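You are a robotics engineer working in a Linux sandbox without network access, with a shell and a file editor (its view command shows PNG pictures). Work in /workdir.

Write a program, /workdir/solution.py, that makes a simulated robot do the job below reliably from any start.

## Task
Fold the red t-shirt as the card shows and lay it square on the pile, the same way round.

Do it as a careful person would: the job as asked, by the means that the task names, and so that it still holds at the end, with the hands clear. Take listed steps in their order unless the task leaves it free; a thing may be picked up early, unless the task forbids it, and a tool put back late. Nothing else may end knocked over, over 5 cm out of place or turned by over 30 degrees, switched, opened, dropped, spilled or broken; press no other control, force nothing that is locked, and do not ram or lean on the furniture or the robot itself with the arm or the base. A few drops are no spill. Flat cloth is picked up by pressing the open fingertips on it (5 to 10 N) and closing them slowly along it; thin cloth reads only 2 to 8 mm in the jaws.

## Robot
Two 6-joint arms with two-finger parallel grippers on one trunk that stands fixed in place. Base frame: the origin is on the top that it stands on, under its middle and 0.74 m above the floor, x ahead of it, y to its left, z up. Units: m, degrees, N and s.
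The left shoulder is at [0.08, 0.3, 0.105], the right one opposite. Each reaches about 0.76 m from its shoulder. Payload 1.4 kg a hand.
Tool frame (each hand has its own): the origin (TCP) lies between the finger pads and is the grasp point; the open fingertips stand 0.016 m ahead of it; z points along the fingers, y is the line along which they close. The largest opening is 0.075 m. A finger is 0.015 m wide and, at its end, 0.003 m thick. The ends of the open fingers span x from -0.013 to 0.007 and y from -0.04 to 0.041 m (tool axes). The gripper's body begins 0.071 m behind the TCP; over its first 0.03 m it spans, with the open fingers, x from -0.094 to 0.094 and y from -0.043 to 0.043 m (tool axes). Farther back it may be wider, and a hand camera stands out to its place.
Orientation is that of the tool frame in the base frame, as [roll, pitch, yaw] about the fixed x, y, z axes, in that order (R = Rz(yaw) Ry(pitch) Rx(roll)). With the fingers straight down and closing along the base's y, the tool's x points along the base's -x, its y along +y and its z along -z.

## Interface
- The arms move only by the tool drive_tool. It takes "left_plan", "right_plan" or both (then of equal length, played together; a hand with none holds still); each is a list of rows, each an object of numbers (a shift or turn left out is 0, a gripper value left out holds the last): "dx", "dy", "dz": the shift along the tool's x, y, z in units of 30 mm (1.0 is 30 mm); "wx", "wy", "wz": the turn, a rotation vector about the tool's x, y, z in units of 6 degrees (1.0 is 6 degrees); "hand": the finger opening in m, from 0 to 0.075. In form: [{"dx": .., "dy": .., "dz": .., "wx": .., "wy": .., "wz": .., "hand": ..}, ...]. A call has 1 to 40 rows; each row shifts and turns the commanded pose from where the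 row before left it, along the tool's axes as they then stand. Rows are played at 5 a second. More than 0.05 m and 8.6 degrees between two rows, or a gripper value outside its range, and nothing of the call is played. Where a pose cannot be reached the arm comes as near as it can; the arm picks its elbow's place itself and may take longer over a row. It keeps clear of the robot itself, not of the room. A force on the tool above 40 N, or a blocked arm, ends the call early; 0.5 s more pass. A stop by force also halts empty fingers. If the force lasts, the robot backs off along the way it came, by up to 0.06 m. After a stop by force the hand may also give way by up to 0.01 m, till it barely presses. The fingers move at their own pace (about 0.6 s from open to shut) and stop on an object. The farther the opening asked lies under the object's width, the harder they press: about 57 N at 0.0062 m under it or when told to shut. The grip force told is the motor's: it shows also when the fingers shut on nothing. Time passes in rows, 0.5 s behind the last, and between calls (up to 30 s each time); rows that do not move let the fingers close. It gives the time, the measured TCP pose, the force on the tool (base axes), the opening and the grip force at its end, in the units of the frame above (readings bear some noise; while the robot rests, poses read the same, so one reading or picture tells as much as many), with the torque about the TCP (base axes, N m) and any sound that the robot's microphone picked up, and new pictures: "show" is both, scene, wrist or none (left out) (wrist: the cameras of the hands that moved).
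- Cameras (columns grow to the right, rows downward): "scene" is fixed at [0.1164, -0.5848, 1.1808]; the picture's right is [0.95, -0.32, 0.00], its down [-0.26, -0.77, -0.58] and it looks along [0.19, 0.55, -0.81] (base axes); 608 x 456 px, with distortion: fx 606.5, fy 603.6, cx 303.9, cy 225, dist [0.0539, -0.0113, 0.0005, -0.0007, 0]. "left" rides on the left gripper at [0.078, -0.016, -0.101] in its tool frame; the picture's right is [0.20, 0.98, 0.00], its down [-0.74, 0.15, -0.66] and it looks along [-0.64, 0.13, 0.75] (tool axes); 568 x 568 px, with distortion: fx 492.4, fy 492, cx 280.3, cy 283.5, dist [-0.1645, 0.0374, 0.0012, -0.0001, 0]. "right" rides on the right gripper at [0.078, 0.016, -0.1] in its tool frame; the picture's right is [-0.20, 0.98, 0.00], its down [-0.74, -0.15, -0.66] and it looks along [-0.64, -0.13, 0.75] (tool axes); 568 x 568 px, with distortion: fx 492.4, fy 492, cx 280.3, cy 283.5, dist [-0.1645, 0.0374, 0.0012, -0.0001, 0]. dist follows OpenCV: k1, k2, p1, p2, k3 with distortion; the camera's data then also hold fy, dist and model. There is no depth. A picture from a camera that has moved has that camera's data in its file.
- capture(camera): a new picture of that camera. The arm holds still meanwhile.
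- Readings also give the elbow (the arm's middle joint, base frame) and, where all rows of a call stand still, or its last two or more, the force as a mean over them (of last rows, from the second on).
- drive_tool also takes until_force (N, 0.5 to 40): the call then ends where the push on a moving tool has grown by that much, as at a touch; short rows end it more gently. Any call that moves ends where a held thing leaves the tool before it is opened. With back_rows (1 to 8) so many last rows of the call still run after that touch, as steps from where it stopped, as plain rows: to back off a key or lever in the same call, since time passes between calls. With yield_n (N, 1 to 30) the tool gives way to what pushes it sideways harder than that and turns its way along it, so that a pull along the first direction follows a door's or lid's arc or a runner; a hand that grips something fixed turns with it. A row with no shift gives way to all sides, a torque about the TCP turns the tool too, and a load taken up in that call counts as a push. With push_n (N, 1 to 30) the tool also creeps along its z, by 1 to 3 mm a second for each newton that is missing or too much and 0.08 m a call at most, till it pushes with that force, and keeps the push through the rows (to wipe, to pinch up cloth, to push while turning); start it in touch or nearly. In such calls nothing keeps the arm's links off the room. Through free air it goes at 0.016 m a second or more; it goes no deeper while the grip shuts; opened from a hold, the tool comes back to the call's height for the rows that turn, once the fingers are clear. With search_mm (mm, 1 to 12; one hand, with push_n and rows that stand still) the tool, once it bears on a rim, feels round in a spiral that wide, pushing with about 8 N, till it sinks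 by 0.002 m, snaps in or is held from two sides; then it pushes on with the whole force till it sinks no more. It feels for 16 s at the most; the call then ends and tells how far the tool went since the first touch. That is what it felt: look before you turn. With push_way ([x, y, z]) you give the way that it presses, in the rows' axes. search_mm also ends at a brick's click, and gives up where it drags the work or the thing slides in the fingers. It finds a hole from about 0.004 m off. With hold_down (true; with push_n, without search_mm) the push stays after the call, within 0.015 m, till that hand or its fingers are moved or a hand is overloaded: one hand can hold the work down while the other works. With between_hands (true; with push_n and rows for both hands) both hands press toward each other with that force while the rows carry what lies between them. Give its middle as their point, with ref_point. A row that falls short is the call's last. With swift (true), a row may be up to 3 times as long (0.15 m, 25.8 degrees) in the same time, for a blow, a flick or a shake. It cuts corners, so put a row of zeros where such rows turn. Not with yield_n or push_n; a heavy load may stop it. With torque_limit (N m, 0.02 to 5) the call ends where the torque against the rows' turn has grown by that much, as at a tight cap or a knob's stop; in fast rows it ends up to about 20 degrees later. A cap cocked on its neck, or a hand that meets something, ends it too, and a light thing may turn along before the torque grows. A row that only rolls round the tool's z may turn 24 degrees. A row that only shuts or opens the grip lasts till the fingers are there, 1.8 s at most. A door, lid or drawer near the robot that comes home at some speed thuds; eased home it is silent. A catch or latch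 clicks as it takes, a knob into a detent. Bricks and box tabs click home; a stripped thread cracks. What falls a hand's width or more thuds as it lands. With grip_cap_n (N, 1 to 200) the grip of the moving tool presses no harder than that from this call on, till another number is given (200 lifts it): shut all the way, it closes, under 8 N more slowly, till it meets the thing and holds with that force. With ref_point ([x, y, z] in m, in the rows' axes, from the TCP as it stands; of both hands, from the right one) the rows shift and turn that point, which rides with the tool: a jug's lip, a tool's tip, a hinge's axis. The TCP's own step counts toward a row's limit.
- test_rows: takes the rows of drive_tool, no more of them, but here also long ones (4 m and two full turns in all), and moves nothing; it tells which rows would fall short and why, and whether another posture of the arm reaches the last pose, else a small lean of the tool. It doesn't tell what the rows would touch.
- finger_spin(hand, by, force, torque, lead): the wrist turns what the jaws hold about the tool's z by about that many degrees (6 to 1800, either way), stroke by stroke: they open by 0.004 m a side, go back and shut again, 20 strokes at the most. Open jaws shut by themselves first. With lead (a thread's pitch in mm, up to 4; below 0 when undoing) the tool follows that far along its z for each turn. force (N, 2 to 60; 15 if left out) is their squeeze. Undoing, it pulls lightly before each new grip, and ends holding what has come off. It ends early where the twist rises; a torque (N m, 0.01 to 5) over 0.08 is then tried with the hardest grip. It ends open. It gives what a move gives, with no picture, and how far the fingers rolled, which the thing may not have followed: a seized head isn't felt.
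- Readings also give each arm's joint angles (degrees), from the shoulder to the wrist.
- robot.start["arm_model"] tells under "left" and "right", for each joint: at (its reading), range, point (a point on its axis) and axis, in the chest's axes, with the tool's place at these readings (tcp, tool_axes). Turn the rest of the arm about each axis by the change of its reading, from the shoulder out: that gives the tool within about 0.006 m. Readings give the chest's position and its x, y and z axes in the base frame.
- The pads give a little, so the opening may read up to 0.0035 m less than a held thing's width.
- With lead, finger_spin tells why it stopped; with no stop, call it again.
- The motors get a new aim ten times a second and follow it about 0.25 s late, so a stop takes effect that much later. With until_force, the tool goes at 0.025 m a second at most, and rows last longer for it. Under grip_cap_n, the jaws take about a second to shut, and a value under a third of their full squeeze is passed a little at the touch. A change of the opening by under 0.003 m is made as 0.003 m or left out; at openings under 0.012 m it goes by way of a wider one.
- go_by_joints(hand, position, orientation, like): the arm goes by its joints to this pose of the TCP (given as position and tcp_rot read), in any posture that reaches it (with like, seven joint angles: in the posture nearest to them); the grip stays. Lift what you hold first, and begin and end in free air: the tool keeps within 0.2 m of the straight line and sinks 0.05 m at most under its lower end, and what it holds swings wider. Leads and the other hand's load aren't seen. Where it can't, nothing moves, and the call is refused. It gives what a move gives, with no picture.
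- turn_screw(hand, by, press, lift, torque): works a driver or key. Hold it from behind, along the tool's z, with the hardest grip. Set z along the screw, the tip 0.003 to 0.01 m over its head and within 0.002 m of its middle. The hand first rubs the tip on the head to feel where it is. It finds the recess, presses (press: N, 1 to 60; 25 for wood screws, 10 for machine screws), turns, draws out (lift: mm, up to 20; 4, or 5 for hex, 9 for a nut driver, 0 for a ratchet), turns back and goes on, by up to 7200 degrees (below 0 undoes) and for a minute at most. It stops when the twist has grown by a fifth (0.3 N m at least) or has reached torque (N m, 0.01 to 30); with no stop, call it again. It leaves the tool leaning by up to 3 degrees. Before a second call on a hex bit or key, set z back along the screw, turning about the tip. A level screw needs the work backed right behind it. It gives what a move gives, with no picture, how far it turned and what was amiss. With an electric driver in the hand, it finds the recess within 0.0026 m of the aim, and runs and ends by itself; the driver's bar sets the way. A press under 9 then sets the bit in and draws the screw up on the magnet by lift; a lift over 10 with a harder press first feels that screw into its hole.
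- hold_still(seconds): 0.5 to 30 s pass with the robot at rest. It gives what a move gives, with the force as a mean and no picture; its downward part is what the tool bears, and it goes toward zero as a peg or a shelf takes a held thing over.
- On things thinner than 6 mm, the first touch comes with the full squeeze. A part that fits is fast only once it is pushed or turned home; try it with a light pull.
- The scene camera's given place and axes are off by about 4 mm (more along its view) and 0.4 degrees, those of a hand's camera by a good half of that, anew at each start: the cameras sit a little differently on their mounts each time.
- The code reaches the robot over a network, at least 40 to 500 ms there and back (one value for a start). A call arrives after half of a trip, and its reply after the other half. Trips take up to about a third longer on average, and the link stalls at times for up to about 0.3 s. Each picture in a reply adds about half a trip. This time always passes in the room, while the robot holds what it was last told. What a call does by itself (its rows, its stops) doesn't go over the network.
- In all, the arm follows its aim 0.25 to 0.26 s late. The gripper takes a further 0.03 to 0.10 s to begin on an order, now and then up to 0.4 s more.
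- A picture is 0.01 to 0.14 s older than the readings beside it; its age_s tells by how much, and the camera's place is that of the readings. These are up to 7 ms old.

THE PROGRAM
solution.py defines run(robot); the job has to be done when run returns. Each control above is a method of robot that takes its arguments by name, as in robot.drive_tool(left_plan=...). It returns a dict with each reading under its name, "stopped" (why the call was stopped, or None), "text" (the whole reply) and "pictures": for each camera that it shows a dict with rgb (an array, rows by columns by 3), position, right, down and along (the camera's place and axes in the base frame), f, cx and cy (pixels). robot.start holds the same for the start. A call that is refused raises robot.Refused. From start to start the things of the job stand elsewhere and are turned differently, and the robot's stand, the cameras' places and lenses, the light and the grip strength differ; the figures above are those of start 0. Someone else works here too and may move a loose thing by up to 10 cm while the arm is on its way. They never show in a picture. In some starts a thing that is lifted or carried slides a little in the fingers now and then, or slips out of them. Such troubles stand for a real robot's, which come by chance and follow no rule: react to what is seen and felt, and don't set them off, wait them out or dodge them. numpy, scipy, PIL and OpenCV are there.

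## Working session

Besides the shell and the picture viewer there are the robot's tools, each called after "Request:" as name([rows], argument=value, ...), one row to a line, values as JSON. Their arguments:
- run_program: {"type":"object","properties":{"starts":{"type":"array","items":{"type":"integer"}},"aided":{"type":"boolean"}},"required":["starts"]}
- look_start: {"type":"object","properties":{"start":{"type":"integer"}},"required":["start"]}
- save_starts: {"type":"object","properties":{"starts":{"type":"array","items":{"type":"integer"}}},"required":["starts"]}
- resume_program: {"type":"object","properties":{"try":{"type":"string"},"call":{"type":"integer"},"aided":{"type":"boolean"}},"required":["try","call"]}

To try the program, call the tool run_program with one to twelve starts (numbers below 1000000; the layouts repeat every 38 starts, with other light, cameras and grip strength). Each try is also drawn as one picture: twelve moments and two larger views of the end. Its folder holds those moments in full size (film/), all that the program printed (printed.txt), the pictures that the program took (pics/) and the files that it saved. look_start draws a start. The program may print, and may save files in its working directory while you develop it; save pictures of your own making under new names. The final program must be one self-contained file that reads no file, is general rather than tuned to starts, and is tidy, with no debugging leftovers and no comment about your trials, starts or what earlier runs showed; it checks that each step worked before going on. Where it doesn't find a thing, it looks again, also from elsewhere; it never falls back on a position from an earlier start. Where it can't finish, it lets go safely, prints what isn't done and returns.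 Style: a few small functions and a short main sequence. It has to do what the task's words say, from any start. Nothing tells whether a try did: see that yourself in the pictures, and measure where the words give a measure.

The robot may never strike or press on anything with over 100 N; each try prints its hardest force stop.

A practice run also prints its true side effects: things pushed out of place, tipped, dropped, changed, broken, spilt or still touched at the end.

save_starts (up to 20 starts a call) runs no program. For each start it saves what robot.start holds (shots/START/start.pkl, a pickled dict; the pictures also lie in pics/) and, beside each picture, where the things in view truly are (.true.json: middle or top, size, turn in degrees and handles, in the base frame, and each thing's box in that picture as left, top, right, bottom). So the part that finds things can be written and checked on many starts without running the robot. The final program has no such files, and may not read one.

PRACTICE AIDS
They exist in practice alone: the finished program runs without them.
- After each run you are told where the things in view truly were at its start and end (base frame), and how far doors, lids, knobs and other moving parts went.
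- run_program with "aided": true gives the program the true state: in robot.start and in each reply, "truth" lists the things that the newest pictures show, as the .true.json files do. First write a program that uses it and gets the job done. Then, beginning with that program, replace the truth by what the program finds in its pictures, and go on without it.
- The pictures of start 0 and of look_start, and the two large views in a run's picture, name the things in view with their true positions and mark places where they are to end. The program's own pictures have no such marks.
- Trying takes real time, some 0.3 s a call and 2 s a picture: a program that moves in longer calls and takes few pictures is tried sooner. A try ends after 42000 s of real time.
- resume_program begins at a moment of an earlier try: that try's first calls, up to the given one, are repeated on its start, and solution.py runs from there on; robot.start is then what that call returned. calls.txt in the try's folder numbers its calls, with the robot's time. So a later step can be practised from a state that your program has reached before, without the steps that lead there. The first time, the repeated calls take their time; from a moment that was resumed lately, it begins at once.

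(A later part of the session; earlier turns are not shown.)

```bash
cd /workdir/dev; wc -l parts/*; cat parts/a_base.py parts/h_job.py
```

```text
  398 parts/a_base.py
  127 parts/b_cal.py
  182 parts/c_see.py
  119 parts/d_room.py
  196 parts/e_plan.py
  386 parts/f_shirt.py
  212 parts/g_moves.py
  265 parts/h_job.py
 1885 total
"""Fold the red t-shirt as the card shows and lay it square on the pile, the same way round.

Units are metres and degrees. A pose on the table is (x, y, angle). A shirt's frame has its origin in the middle
of the neck line and its x axis from the hem to the collar; a folded shirt's origin is its middle.
"""
import re
from contextlib import contextmanager, suppress
from dataclasses import dataclass

import cv2
import numpy as np
from scipy import ndimage
from scipy.spatial import cKDTree
from scipy.spatial.transform import Rotation

UP = np.array([0, 0, 1.0])
ATTEMPTS = 6


class Failed(Exception):
    """A step did not leave the shirt as it should."""


class Missed(Failed):
    """A step did not get hold of the shirt, which still lies as it did."""


# ---------------------------------------------------------------------------------------------------- geometry

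def vec(x, y=0.0, z=0.0):
    return np.array([x, y, z], float)


def dot(a, b):
    return (a * b).sum(-1)


def norm(v):
    return np.linalg.norm(v, axis=-1)


def unit(v):
    return v / np.maximum(norm(v), 1e-9)[..., None]


def level(v):
    return v * [1, 1, 0]


def wrap(angle):
    return (angle + 180) % 360 - 180


def toward(angle):
    a = np.radians(angle)
    return np.stack([np.cos(a), np.sin(a), np.zeros_like(a)], -1)


def bearing(v):
    return np.degrees(np.arctan2(v[..., 1], v[..., 0]))


def turn(axis, angle=1.0):
    v = np.asarray(axis) * np.radians(angle)[..., None]
    return Rotation.from_rotvec(v.reshape(-1, 3)).as_matrix().reshape(v.shape[:-1] + (3, 3))


def put(pose, points):
    """Points given in the frame of a pose (or of many poses), in the base frame."""
    p = np.asarray(points, float)
    g = np.reshape(pose, np.shape(pose)[:-1] + (1,) * (p.ndim - 1) + (3,))
    c, s = np.cos(np.radians(g[..., 2])), np.sin(np.radians(g[..., 2]))
    x, y = g[..., 0] + c * p[..., 0] - s * p[..., 1], g[..., 1] + s * p[..., 0] + c * p[..., 1]
    return np.stack([x, y, 0 * x + (p[..., 2] if p.shape[-1] == 3 else 0)], -1)


def local(pose, points):
    """Points of the base frame, in the frame of a pose."""
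    return put((0, 0, -pose[2]), points[..., :2] - pose[:2])


def shifted(pose, x, y=0.0, angle=0.0):
    return np.r_[put(pose, (x, y))[:2], wrap(pose[2] + angle)]


def off_line(p, a, b):
    """Distance of p from the segment ab."""
    d = b - a
    return norm(p - a - d * np.clip(dot(p - a, d) / (dot(d, d) + 1e-9), 0, 1)[..., None])


def excess(x, scale):
    """A cost that is nil up to zero and rises steeply past scale."""
    return (np.maximum(x, 0) / scale) ** 3


def grid(*axes):
    return np.stack(np.meshgrid(*axes), -1).reshape(-1, len(axes)).astype(float)


# -------------------------------------------------------------------------------------------------- kinematics

HANDS = ("left", "right")
SIDE = {"left": 1, "right": -1}
BASE = {hand: vec(0.06, 0.3 * SIDE[hand], 0.105) for hand in HANDS}
UPPER_ARM, FOREARM, CRANK = 0.264, 0.2522, 13.76
LOW, HIGH = np.array([-145, -37, 14, -88, -88, -118.0]), np.array([145, 118, 175, 88, 88, 118.0])
TIP = vec(-0.003, 0, 0.016)
HAND_BALLS = np.array([(0, y, -0.016, 0.015) for y in (-0.025, 0.025)]
                      + [(-0.007, y, -0.056, 0.025) for y in (-0.025, 0.025)]
                      + [(x, y, -0.101, 0.02) for x in (-0.075, -0.027, 0.023, 0.081) for y in (-0.025, 0.025)]
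                      + [(0.085, 0, -0.121, 0.03), (-0.041, 0, -0.141, 0.035), (-0.041, 0, -0.181, 0.035)])
RADII = np.array([0.02, 0.02, 0.027, 0.027] + [0.02] * 4 + [0.016] * 4 + [0.025, 0.033, 0.037]
                 + [0.04, 0.035, 0.05, 0.042, 0.04, 0.04, 0.042, 0.056, 0.04, 0.04, 0.042, 0.055, 0.045])


def tool(yaw, tilt=0.0):
    """Orientation with the fingers down, closing across yaw and tilted toward it."""
    return turn(UP, yaw) @ turn([0, -1, 0], tilt) @ np.diag([-1.0, 1, -1])


def chain(hand, q):
    """Fingertip place, tool axes, and (shoulder, elbow, forearm end, wrist, wrist axis, elbow axis)."""
    out, across = toward(q[..., 0]), toward(q[..., 0] + 90)
    _, lift, bend, pitch, swing, roll = np.moveaxis(np.radians(q), -1, 0)[..., None]

    def link(angle):
        return np.sin(angle) * out + np.cos(angle) * UP

    slope = lift + bend + pitch
    shoulder = BASE[hand] + 0.02 * out
    elbow = shoulder + UPPER_ARM * link(lift)
    end = elbow + FOREARM * link(lift + bend - np.radians(CRANK))
    wrist, normal = end + 0.075 * link(slope), link(slope + np.pi / 2)
    z = np.cos(swing) * link(slope) + np.sin(swing) * across
    x = np.cos(roll) * normal + np.sin(roll) * np.cross(z, normal)
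    axes = np.stack([x, np.cross(z, x), z], -1)
    return wrist + 0.181 * z + 0.041 * x, axes, (shoulder, elbow, end, wrist, normal, across)


def joints_for(hand, tip, axes, offset=0.0, counted=6):
    """Joint angles for a fingertip pose, and the margin of the counted joints to the arm's limits."""
    x, z = axes[..., 0], axes[..., 2]
    wrist = tip - 0.181 * z - 0.041 * x - BASE[hand]
    out, across = toward(bearing(wrist)), toward(bearing(wrist) + 90)
    slope = (np.arctan2(dot(z, out), z[..., 2]) + 0.4 * np.pi) % (2 * np.pi) - 0.4 * np.pi
    normal = np.cos(slope)[..., None] * out - np.sin(slope)[..., None] * UP
    u, v = dot(wrist, out) - 0.02 - 0.075 * np.sin(slope), wrist[..., 2] - 0.075 * np.cos(slope)
    knee = np.arccos(np.clip((u * u + v * v - UPPER_ARM ** 2 - FOREARM ** 2) / (2 * UPPER_ARM * FOREARM), -1, 1))
    lift = np.arctan2(u, v) - np.arctan2(FOREARM * np.sin(knee), UPPER_ARM + FOREARM * np.cos(knee))
    bend = knee + np.radians(CRANK)
    swing = np.arcsin(np.clip(dot(z, across), -1, 1))
    roll = np.arctan2(dot(np.cross(normal, x), z), dot(normal, x))
    q = np.degrees(np.stack([np.radians(bearing(wrist)), lift, bend, slope - lift - bend, swing, roll], -1))
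    margin = np.minimum(q - offset - LOW, HIGH - q + offset)[..., :counted].min(-1)
    return q, np.minimum(margin, (UPPER_ARM + FOREARM - np.hypot(u, v)) * 500)


def reach(hand, tip, axes, offset=0.0):
    """Joint angles for a pose, with the tool tilted no more than the arm needs."""
    tilts = np.array(sorted(np.arange(-40, 125.0), key=abs))
    q, margin = joints_for(hand, tip, turn(unit(np.cross(tip - BASE[hand], UP)), tilts) @ axes, offset, 5)
    return np.clip(q[np.argmax(np.minimum(margin, 4) - np.abs(tilts) / 20)], LOW + offset + 2, HIGH + offset - 2)


def balls(hand, q):
    """Centres of the balls (see RADII) that cover the hand and the arm."""
    tip, axes, (shoulder, elbow, end, wrist, normal, _) = chain(hand, q)
    arm = ([wrist - 0.065 * normal, wrist - 0.05 * normal + (end - wrist) * 2 / 3]
           + [end + (elbow - end) * f for f in np.linspace(0, 1, 6)]
           + [shoulder + (elbow - shoulder) * f for f in (0.75, 0.5, 0.25, 0)] + [BASE[hand] - 0.06 * UP + 0 * tip])
    held = tip[..., None, :] + HAND_BALLS[:, :3] @ np.swapaxes(axes, -1, -2)
    return np.concatenate([held, np.stack(arm, -2)], -2).astype(np.float32)


def gap(a, b):
    """Clearance between the balls of the two arms."""
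    a, b = a[..., :26, :], b[..., :26, :]
    square = dot(a, a)[..., None] + dot(b, b)[..., None, :] - 2 * a @ np.swapaxes(b, -1, -2)
    return (np.sqrt(np.abs(square)) - RADII[:26, None] - RADII[:26]).min((-1, -2))


def own_gap(b):
    """Clearance of an arm's balls from the trunk, the arms' feet and its own upper arm."""
    x, y, z = b[..., 0], np.abs(b[..., 1]), b[..., 2]
    trunk = np.minimum(np.hypot(x, y) - 0.016, np.sqrt(x * x + y * y + (z - 0.02) ** 2) - 0.066) - RADII
    feet = np.sqrt((x - 0.06) ** 2 + (y - np.clip(y, 0.23, 0.37)) ** 2 + z * z) - 0.056 - RADII
    arm = norm(b[..., :15, None, :] - b[..., None, -5:, :]) - RADII[:15, None] - RADII[-5:]
    return np.min([trunk.min(-1), feet[..., :15].min(-1), arm.min((-1, -2))], 0)


def levers(hand, q, back=0.0):
    """Each joint's lever for a downward force at the fingertips, or a little back from them."""
    tip, axes, (shoulder, elbow, end, wrist, normal, across) = chain(hand, q)
    pivots = ((shoulder, UP), (shoulder, across), (elbow, across), (end, across), (wrist, -normal), (wrist, axes[:, 2]))
    point = tip + (wrist + 0.06 * axes[:, 2] - tip) * back
    return np.array([dot(np.cross(point - origin, -UP), axis) for origin, axis in pivots])


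def sag(hand, q):
    """How far the joints give under the hand's weight, unseen by their motors."""
    return levers(hand, q, 1.0) * [0, 1.8 * np.sin(np.radians(q[0])) ** 2, 0, 3.6, 10.8, 0]


def posed(hand, q, errors):
    """True fingertip pose at the read joint angles q."""
    tip, axes, _ = chain(hand, q + errors[:6] + sag(hand, q))
    return tip + vec(*errors[12:]), axes


# ------------------------------------------------------------------------------------------------------ motion

FRICTION = np.array([0.4, 0.9, 0.6, 0.6, 0.55, 0.45])
PLAY = np.array([0.14, 0.03, 0.03, 0.05, 0.07, 0.11])
STIFFNESS = np.array([80, 80, 80, 30, 10, 10.0])
PARKED = np.array([0, -35, 110, 75, 0, 0.0])


@dataclass
class Step:
    """goals gives each hand joint angles, a (tip, axes) pair to go to in a line, or None to stay.

    opening is one for all of these hands, or one for each.
    """
    goals: dict
    opening: float = None
    speed: float = 0.25
    spin: float = 80
    rows: int = 0
    press: float = 0


class Arms:
    """Drives both arms to true poses, making up for the joints' friction, give and calibration errors.

    trail points from where the hands last let go of the shirt to where its free end lies; it is zero for a heap.
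    """

    def __init__(self, robot):
        self.robot, self.reply, self.room, self.adrift, self.trail = robot, robot.start, None, set(), vec(0)
        self.q, self.sent, self.way, self.push, self.optics = {}, {}, {}, {}, {}
        self.errors = {hand: np.zeros(14) for hand in HANDS}
        for hand in HANDS:
            self.sync(hand)

    def read(self, hand):
        return (np.delete(self.reply[hand + "_joint angles"], 2) - [0, 0, 0, 0, 90, 0]) * signs(hand)

    def sync(self, hand):
        self.q[hand], self.way[hand], self.push[hand] = self.read(hand), np.zeros(6), 0.0
        self.sent[hand] = chain(hand, self.q[hand])[:2]

    def angles(self, hand):
        return self.read(hand) - PLAY * self.way[hand]

    def pose(self, hand):
        return posed(hand, self.angles(hand), self.errors[hand])

    def span(self):
        return norm(self.pose("left")[0] - self.pose("right")[0])

    def holds(self, hand):
        return 0.001 < self.reply[hand + "_opening"] < 0.018

    def solve(self, hand, tip, axes):
        q = reach(hand, tip - vec(*self.errors[hand][12:]), axes, self.errors[hand][:6])
        return q - self.errors[hand][:6] - sag(hand, q)

    def path(self, hand, goal):
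        """Joint angles as a function of the share of the way to the goal."""
        q = self.q[hand]
        if not isinstance(goal, tuple):
            return lambda share: q + (np.clip(goal, LOW + 1, HIGH - 1) - q) * share
        tip, axes = posed(hand, q, self.errors[hand])
        end = posed(hand, self.solve(hand, *goal), self.errors[hand])[1]
        swing = Rotation.from_matrix(end @ axes.T).as_rotvec(degrees=True)
        return lambda share: self.solve(hand, tip + (goal[0] - tip) * share, turn(swing, share) @ axes)

    def command(self, hand, q):
        """The pose to command so that the joints come to rest at q."""
        give = np.degrees(self.push[hand] * levers(hand, q) / STIFFNESS)
        return chain(hand, q + FRICTION * self.way[hand] + give)[:2]

    def aims(self, step, hands):
        """Yields, row by row, the pose and the opening that each hand is told during a step."""
        paths = {hand: self.path(hand, goal) for hand, goal in step.goals.items() if goal is not None}
        count = max([step.rows or rows_needed(hand, path, step) for hand, path in paths.items()], default=1)
        openings = dict(zip(step.goals, np.broadcast_to(step.opening, len(step.goals))))
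        for i in range(count):
            for hand, path in paths.items():
                q = path((i + 1) / count)
                self.way[hand] = np.clip(self.way[hand] + (q - self.q[hand]) / 0.7, -1, 1)
                self.push[hand] += (step.press - self.push[hand]) / (count - i)
                self.q[hand] = q
            yield {hand: (*self.command(hand, self.q[hand]), openings.pop(hand, None)) for hand in hands}

    def give_up(self, trouble):
        for hand in HANDS:
            self.sync(hand)
        self.adrift = set(HANDS)
        raise Failed(trouble)

    def play(self, aims, show):
        """Plays aims in one call, which a row that falls short ends; returns how many were played."""
        plans = {hand + "_plan": rows_for(self.sent[hand], [aim[hand] for aim in aims]) for hand in aims[0]}
        swift = any(too_long(row) for rows in plans.values() for row in rows)
        try:
            self.reply = self.robot.drive_tool(**plans, swift=swift, show=show)
        except self.robot.Refused as refusal:
            self.give_up(str(refusal))
        if self.reply["stopped"]:
            self.give_up(self.reply["stopped"])
        short = dict(re.findall(r"(left|right) hand out of reach.*?row (\d+)", self.reply["text"]))
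        played = min(map(int, short.values()), default=len(aims))
        for hand, aim in aims[played - 1].items():
            self.sent[hand] = self.command(hand, self.read(hand)) if hand in short else aim[:2]
        self.adrift.update(short)
        return played

    def go(self, *steps, show="none"):
        """Plays the steps; raises Failed if the arms did not get to their end."""
        hands = [hand for hand in HANDS if any(hand in step.goals for step in steps)]
        aims = [aim for step in steps for aim in self.aims(step, hands)]
        while aims:
            aims = aims[self.play(aims[:40], show):]
        if any(norm(chain(hand, self.q[hand])[0] - self.sent[hand][0]) > 0.05 for hand in self.adrift):
            self.give_up("a pose was out of reach")

    def anchor(self, hand):
        """Sets the hand's command anew, as rows only shift it."""
        tip, axes = self.sent[hand]
        like = np.insert(self.q[hand] * signs(hand) + [0, 0, 0, 0, 90, 0], 2, 0)
        with suppress(self.robot.Refused):
            self.reply = self.robot.go_by_joints(
                hand=hand, position=(tip - axes @ TIP).tolist(), like=like.tolist(),
                orientation=Rotation.from_matrix(axes).as_euler("xyz", degrees=True).tolist())
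            self.adrift.remove(hand)

    def travel(self, goals, opening=None, show="none"):
        """Goes to joint angles, round the things of the room once that is known."""
        vias = [detours(self.room, self.q, goals)] if self.room else []
        self.go(*[Step(stage, opening) for stage in vias + [goals]], show=show)

    def park(self, hands=HANDS):
        self.travel(dict.fromkeys(hands, PARKED), 0.075)
        for hand in sorted(self.adrift.intersection(hands)):
            self.anchor(hand)

    def view(self, hand):
        """The hand's newest picture with the camera's true place."""
        picture = self.reply["pictures"][hand]
        tip, axes = chain(hand, self.read(hand))[:2]
        camera = np.array([picture["right"], picture["down"], picture["along"]]).T
        return self.placed({**picture, "hand": hand, "q": self.angles(hand),
                            "mount": (axes.T @ (picture["position"] - tip), axes.T @ camera)})

    def placed(self, view):
        eye, axes = camera_pose(view, self.errors[view["hand"]])
        return {**view, "eye": eye, "axes": axes, **self.optics.get(view["hand"], {})}

    def tour(self, hand, postures):
        """Takes a picture at each posture and parks the arm again."""
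        views = []
        for q in postures:
            self.travel({hand: q}, show="wrist")
            views.append(self.view(hand))
        self.park([hand])
        return views


def signs(hand):
    return np.array([-SIDE[hand], 1, 1, 1, SIDE[hand], -SIDE[hand]])


def rows_for(start, aims):
    """The rows of drive_tool that take a hand's command from its start through the aims."""
    rows = []
    for (tip, axes, *_), (new_tip, new_axes, opening) in zip([start] + aims, aims):
        shift = axes.T @ (new_tip - new_axes @ TIP - tip) + TIP
        numbers = np.r_[shift / 0.03, Rotation.from_matrix(axes.T @ new_axes).as_rotvec(degrees=True) / 6]
        rows.append(dict(zip(("dx", "dy", "dz", "wx", "wy", "wz"), numbers.tolist())))
        if opening is not None:
            rows[-1]["hand"] = float(opening)
    return rows


def rows_needed(hand, path, step):
    tips, axes, _ = chain(hand, np.array([path(share) for share in np.linspace(0, 1, 7)]))
    turns = np.degrees(Rotation.from_matrix(np.swapaxes(axes[:-1], 1, 2) @ axes[1:]).magnitude())
    seconds = 6 * max(norm(np.diff(tips, axis=0)).max() / step.speed, turns.max() / step.spin)
    return max(1, int(np.ceil(5 * seconds - 1e-6)))


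def too_long(row):
    """Whether a row needs drive_tool's swift mode."""
    return bool(norm([row["dx"], row["dy"], row["dz"]]) > 1.65 or norm([row["wx"], row["wy"], row["wz"]]) > 1.41)


# ----------------------------------------------------------------------------------------------------- the job

def far_corners(room, shirt, trail, by_hem):
    """The two corners of the shirt that are most likely its cuffs, and the directions in which they point.

    In a heap they lie far apart, away from the collar, which sticks out most. After a lay by the hem they stick
    out sideways. After any other lay, one is the corner that trailed and the other lies farthest from it.
    """
    points, outward, angles = shirt.tips()
    if len(points) < 3:
        (points, outward), angles = along(shirt.rim, 0.05), 0
    apart = norm(points[:, None] - points)
    doubt = room.crowding(points[:, None], 0.015) / 30 + angles / 1500
    worth = -least_strain(np.stack(np.broadcast_arrays(points[:, None], points), 2)[:, :, None]) / 300 - (apart < 0.1)
    if not trail.any():
        doubt += apart[at(depth_in(shirt.depth > 0.05), points).argmin()] < 0.08
    elif by_hem:
        doubt += dot(points - shirt.centre, trail) < -0.03
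    else:
        worth[(dot(points, trail) + worth.max(1) - doubt).argmax()] += 1
    both = list(np.unravel_index((worth + apart - doubt - doubt[:, None]).argmax(), worth.shape))
    return points[both], outward[both]


def lay_by_corners(arms, room, shirt, by_hem):
    corners, outward = far_corners(room, shirt, arms.trail, by_hem)
    order = left_first(corners[None])
    grips, yaw = (corners - 0.013 * outward)[order], bearing(outward)[order]
    hang_and_lay(arms, room, shirt, grips, yaw, open_lay(room, grips, yaw), opening=0.04, slack=45, lag=0.025)


def lay_by_hem(arms, room, shirt, corners):
    """Takes little cloth, with the fingers turned so that the hem's very edge is taut: else the hem rolls over."""
    corners = corners[left_first(corners[None])]
    across = bearing(corners[0] - corners[1])
    side = np.sign(wrap(bearing(shirt.centre - corners[1]) - across))
    inward, yaw = toward(across + 90 * side), across + side * np.array([-15, 15])
    grips = np.array([shirt.edge(point, inward) + 0.006 * inward
                      for point in narrowed(corners, norm(corners[0] - corners[1]) - 0.05)])
    hang_and_lay(arms, room, shirt, grips, yaw, flat_lay(room, grips, yaw), opening=0.04)


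def spread_out(arms, room):
    """Hangs the shirt from far corners until its hem shows, and lays it flat by the hem."""
    hem_lays = tries = 0
    for _ in range(14):
        shirt, tries = survey(arms, room), tries + 1
        frame = hem_lays and flat_frame(shirt)
        if frame:
            return shirt, *frame
        hem = hem_corners(shirt, arms.trail) if hem_lays < 2 and tries < 3 else None
        with may_miss(arms):
            if hem is not None:
                lay_by_hem(arms, room, shirt, hem)
            elif tries < 5:
                lay_by_corners(arms, room, shirt, hem_lays > 0)
            else:
                heap_up(arms, room, shirt, CELLS[shirt.depth > 0.015], 0)
            hem_lays, tries = 0 if hem is None else hem_lays + 1, 0
    raise Failed("the shirt would not lie flat")


def lay_over(arms, room, shirt, pose, line, side):
    """Hangs the shirt from the line of a side fold and lays it on its other face, with that side folded in."""
    inward = toward(pose[2] + np.array([180, 0]))[::side]
    edge = np.array([shirt.edge(point, way) for point, way in zip(put(pose, line), inward)])
    grips = edge + np.array([[0.02], [HEM_GRIP]])[::side] * inward
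    lay = put(room.strips[side][1], laying_sideways(side))
    hang_and_lay(arms, room, shirt, grips, pose[2], lay, opening=(0.036, 0.045)[::side])


@persistent
def turn_flat_shirt(arms, room):
    """Spreads the shirt and turns it over once; returns the side that is folded in and whether it is face down."""
    shirt, pose, hem = spread_out(arms, room)
    side = min(room.strips, key=lambda s: room.strips[s][0] + first_cost(room, put(pose, fold_line(hem, s))))
    lay_over(arms, room, shirt, pose, fold_line(hem, side), side)
    return side, shows_print(shirt)


def fold_sides(arms, room, side, face_down):
    """Turns the shirt over till it is face down with one side folded in well, then folds in the other side."""
    for _ in range(5):
        shirt = survey(arms, room)
        pose, middle = half_frame(shirt, side)
        face_down = face_down and not shows_print(shirt)
        with may_miss(arms):
            if face_down and abs(middle) < 0.02 and is_even(shirt, pose, side):
                return fold_second_side(arms, room, shirt, pose, side, np.clip(middle, 0, 0.008))
            border = shirt.border(pose, -side, [HEM_GRIP - LENGTH])[0]
            lay_over(arms, room, shirt, pose, fold_line(-LENGTH, side, border, middle), side)
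            face_down = not face_down
    raise Failed("the first side would not fold in evenly")


def fold_second_side(arms, room, shirt, pose, side, wider):
    """Folds the hem's corner and the sleeve over; returns the pose of the strip."""
    hem = shirt.extreme(pose, (-1, -side), x=(-1, -0.3)) + vec(0.018)
    cuff = shirt.extreme(pose, (0.3, -side), x=(-0.25, 1)) + vec(-0.018, side * 0.01)
    fold = np.array([vec(0, -side * y) for y in (min(STRIP, -side * hem[1] - 0.058), STRIP + wider)])

    def land(points):
        return put(pose, local(pose, points) * [1, -1, 1] + 2 * fold + 0.008 * UP)

    fold_over(arms, room, shirt, put(pose, [hem, cuff]), toward(pose[2] + 90 * side), land, 0.1, 0.9)
    return shifted(pose, 0, -side * wider / 2)


@persistent
def fold_hem(arms, room, near):
    """Folds the hem up to the collar; returns the pose of the packet."""
    shirt = survey(arms, room, 0.006)
    xs = np.linspace(0.03 - LENGTH, -0.05, 10)
    left, right = shirt.border(near, 1, xs), shirt.border(near, -1, xs)
    slope, offset = np.polyfit(xs, (left - right) / 2, 1)
    strip = shifted(near, 0, offset, np.degrees(slope))
    if np.abs(local(strip, shirt.rim)[:, 1]).max() > STRIP + 0.022 or (left + right).min() < 2 * STRIP - 0.05:
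        raise Failed("the sides are not folded in straight")
    corners = np.array([shirt.extreme(strip, (-1, side)) - vec(0, 0.02 * side) for side in (1, -1)])
    top = shirt.extreme(strip, (1, 0))[0]
    crease = top - PILE_SIZE[0] - 0.015
    land = put(strip, (corners - corners.mean(0)) * [0, 1, 0] + vec(2 * crease - corners[:, 0].mean() - BITE, 0, 0.02))
    fold_over(arms, room, shirt, put(strip, corners), toward(strip[2]), lambda _: land, 0.13, 0.45, range(-40, 41, 20))
    return shifted(strip, top - PILE_SIZE[0] / 2)


def bring(arms, room, look, plan_move, near, goal, within):
    """Slides the packet or the pile until it lies within (distance, angle) of the goal; returns its pose."""
    for _ in range(9):
        shape, near, _ = look(arms, room, near)
        if look is not find_packet:
            room.pile = near
        there = norm(level(near - goal)) < within[0] and abs(wrap(near[2] - goal[2])) < within[1]
        move = None if there else plan_move(room, near, goal)
        if move is None:
            return near
        with may_miss(arms, Failed):
            press_on(arms, shape, move.path, move.opening, move.force)
            if look is not find_packet:
                room.home, room.pile = room.own_place(), move.end
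            slide(arms, move.path, move.force)
            near = move.end
    raise Failed("a folded shirt would not slide into place")


@persistent
def turn_over(arms, room, near):
    """Lifts the packet by its fold and lays it on the pile, on its other face."""
    views = overhead_views(arms, room, find_pile(arms, room, room.pile)[1], PILE_TOP)
    room.pile = pile_frame(Shape(views, is_blue, 0.035, doubt=1))
    room.keep_off(room.pile)
    shirt, pose, size = find_packet(arms, room, near)
    inward, fold = toward(pose[2]), put(pose, [(-size[0] / 2, y) for y in (FLIP_GRIP, -FLIP_GRIP)])
    edge = np.array([shirt.edge(point, inward) for point in fold])
    lift = edge + (FLIP_LIFT[..., :1] + PILE_SIZE[0] / 2) * inward + FLIP_LIFT[..., 2:] * UP
    path = plan_flip(room, lift, put(room.pile, FLIP_LAY))
    pinch(arms, shirt, path, 0.062, 8)
    for first, last, speed in ((2, 7, 0.12), (7, 9, 0.1), (9, -2, 0.1)):
        carry(arms, path, first, last, speed)
    let_go(arms, path, 0.032)


def pat_smooth(arms, room, shirt, pose):
    """Pats the shirt on the pile down where it stands up."""
    cells = put(pose, np.stack(np.meshgrid(np.arange(-0.12, 0.12, 0.001), np.arange(-0.1, 0.1, 0.001)), -1))
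    heights, sure = relief(shirt.views, cells, PILE_TOP + np.arange(0, 0.06, 0.002))
    heights = cv2.GaussianBlur((heights - PILE_TOP) * (sure > 0.2) * (shirt.inside(cells) > 0.012), (0, 0), 3)
    for _ in range(4):
        if heights.max() < 0.031:
            return
        bump = cells.reshape(-1, 3)[heights.argmax()]
        heights[norm(cells - bump) < 0.04] = 0
        path = plan_either(room, bump + (PILE_TOP + np.array([[0.012], [0.013]])) * UP, np.full(2, pose[2] + 90), 0, 0)
        with may_miss(arms):
            press_on(arms, shirt, path, 0.03, 0)
            arms.go(path.step(0, speed=0.15))
            arms.park()


def stack(arms, room, packet):
    """Draws the pile within reach of both hands and turns the packet over onto it; returns its pose there."""
    room.pile = find_pile(arms, room, room.pile)[1]
    for _ in range(3):
        spot, dock = flip_places(room, packet)
        packet = bring(arms, room, find_packet, plan_slide, packet, spot, (0.02, 10))
        room.keep_off(packet)
        pile = bring(arms, room, find_pile, plan_tow, room.pile, dock, (0.03, 180))
        if abs(wrap(pile - dock)[2]) < 15 and too_near(packet, pile) < 30:
            break
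    turn_over(arms, room, packet)
    shirt, pose, _ = find_stack(arms, room, room.pile)
    pat_smooth(arms, room, shirt, pose)
    check_edges(arms, room, pose)
    return pose


def push_home(arms, room, near):
    room.keep_off()
    pose = bring(arms, room, find_stack, plan_push, near, room.home, (0.015, 12))
    if norm(local(room.home, pose)) > 0.045 or abs(wrap(pose[2] - room.home[2])) > 28:
        raise Failed("the pile is not back in its place")


def take_off_pile(arms, room):
    """Lays the shirt on the table, if any of it lies on the pile."""
    for _ in range(4):
        room.keep_off(room.pile)
        shirt = find(arms, room, close_views(arms, room, vec(*room.pile[:2], PILE_TOP), 3), is_red, PILE_TOP)
        depth = np.minimum(shirt.depth, -beyond(room.pile, PILE_SIZE, CELLS))
        if depth.max() < 0.015:
            return
        with may_miss(arms):
            heap_up(arms, room, shirt, CELLS[depth >= min(depth.max(), 0.05)], PILE_TOP)
    raise Failed("the shirt would not come off the pile")


def prepare(arms):
    """Calibrates the arms, charts the room, draws the pile aside if it is in the way, and chooses where to work."""
    if arms.room:
        take_off_pile(arms, arms.room)
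    arms.park()
    room = arms.room = Room(*calibrate(arms), earlier=arms.room)
    room.pile = find_pile(arms, room, room.pile)[1]
    room.keep_off()
    bring(arms, room, find_pile, plan_tow, room.pile, out_of_the_way(room), (0.03, 180))
    room.keep_off(room.pile)
    room.strips = {side: strip_place(room, side) for side in (1, -1)}
    return room


def fold_and_stack(arms):
    room = prepare(arms)
    side, face_down = turn_flat_shirt(arms, room)
    strip = fold_sides(arms, room, side, face_down)
    packet = fold_hem(arms, room, strip)
    pile = stack(arms, room, packet)
    if room.home is not None:
        push_home(arms, room, pile)


def put_pile_back(arms, room):
    take_off_pile(arms, room)
    room.keep_off()
    bring(arms, room, find_pile, plan_tow, room.pile, room.home, (0.025, 180))


def succeeds(job, arms, *known):
    """Whether a job gets done; where it doesn't, the hands let go."""
    try:
        job(arms, *known)
        return True
    except Failed as trouble:
        print("Letting go:", trouble)
        put_down(arms)
        return False


def run(robot):
    arms = Arms(robot)
    if any(succeeds(fold_and_stack, arms) for _ in range(ATTEMPTS)):
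        print("The shirt is folded and lies on the pile.")
        return
    print("Not done: the shirt does not lie neatly folded on the pile.")
    if arms.room and arms.room.home is not None and not succeeds(put_pile_back, arms, arms.room):
        print("Not done: the pile is not back in its place.")
```

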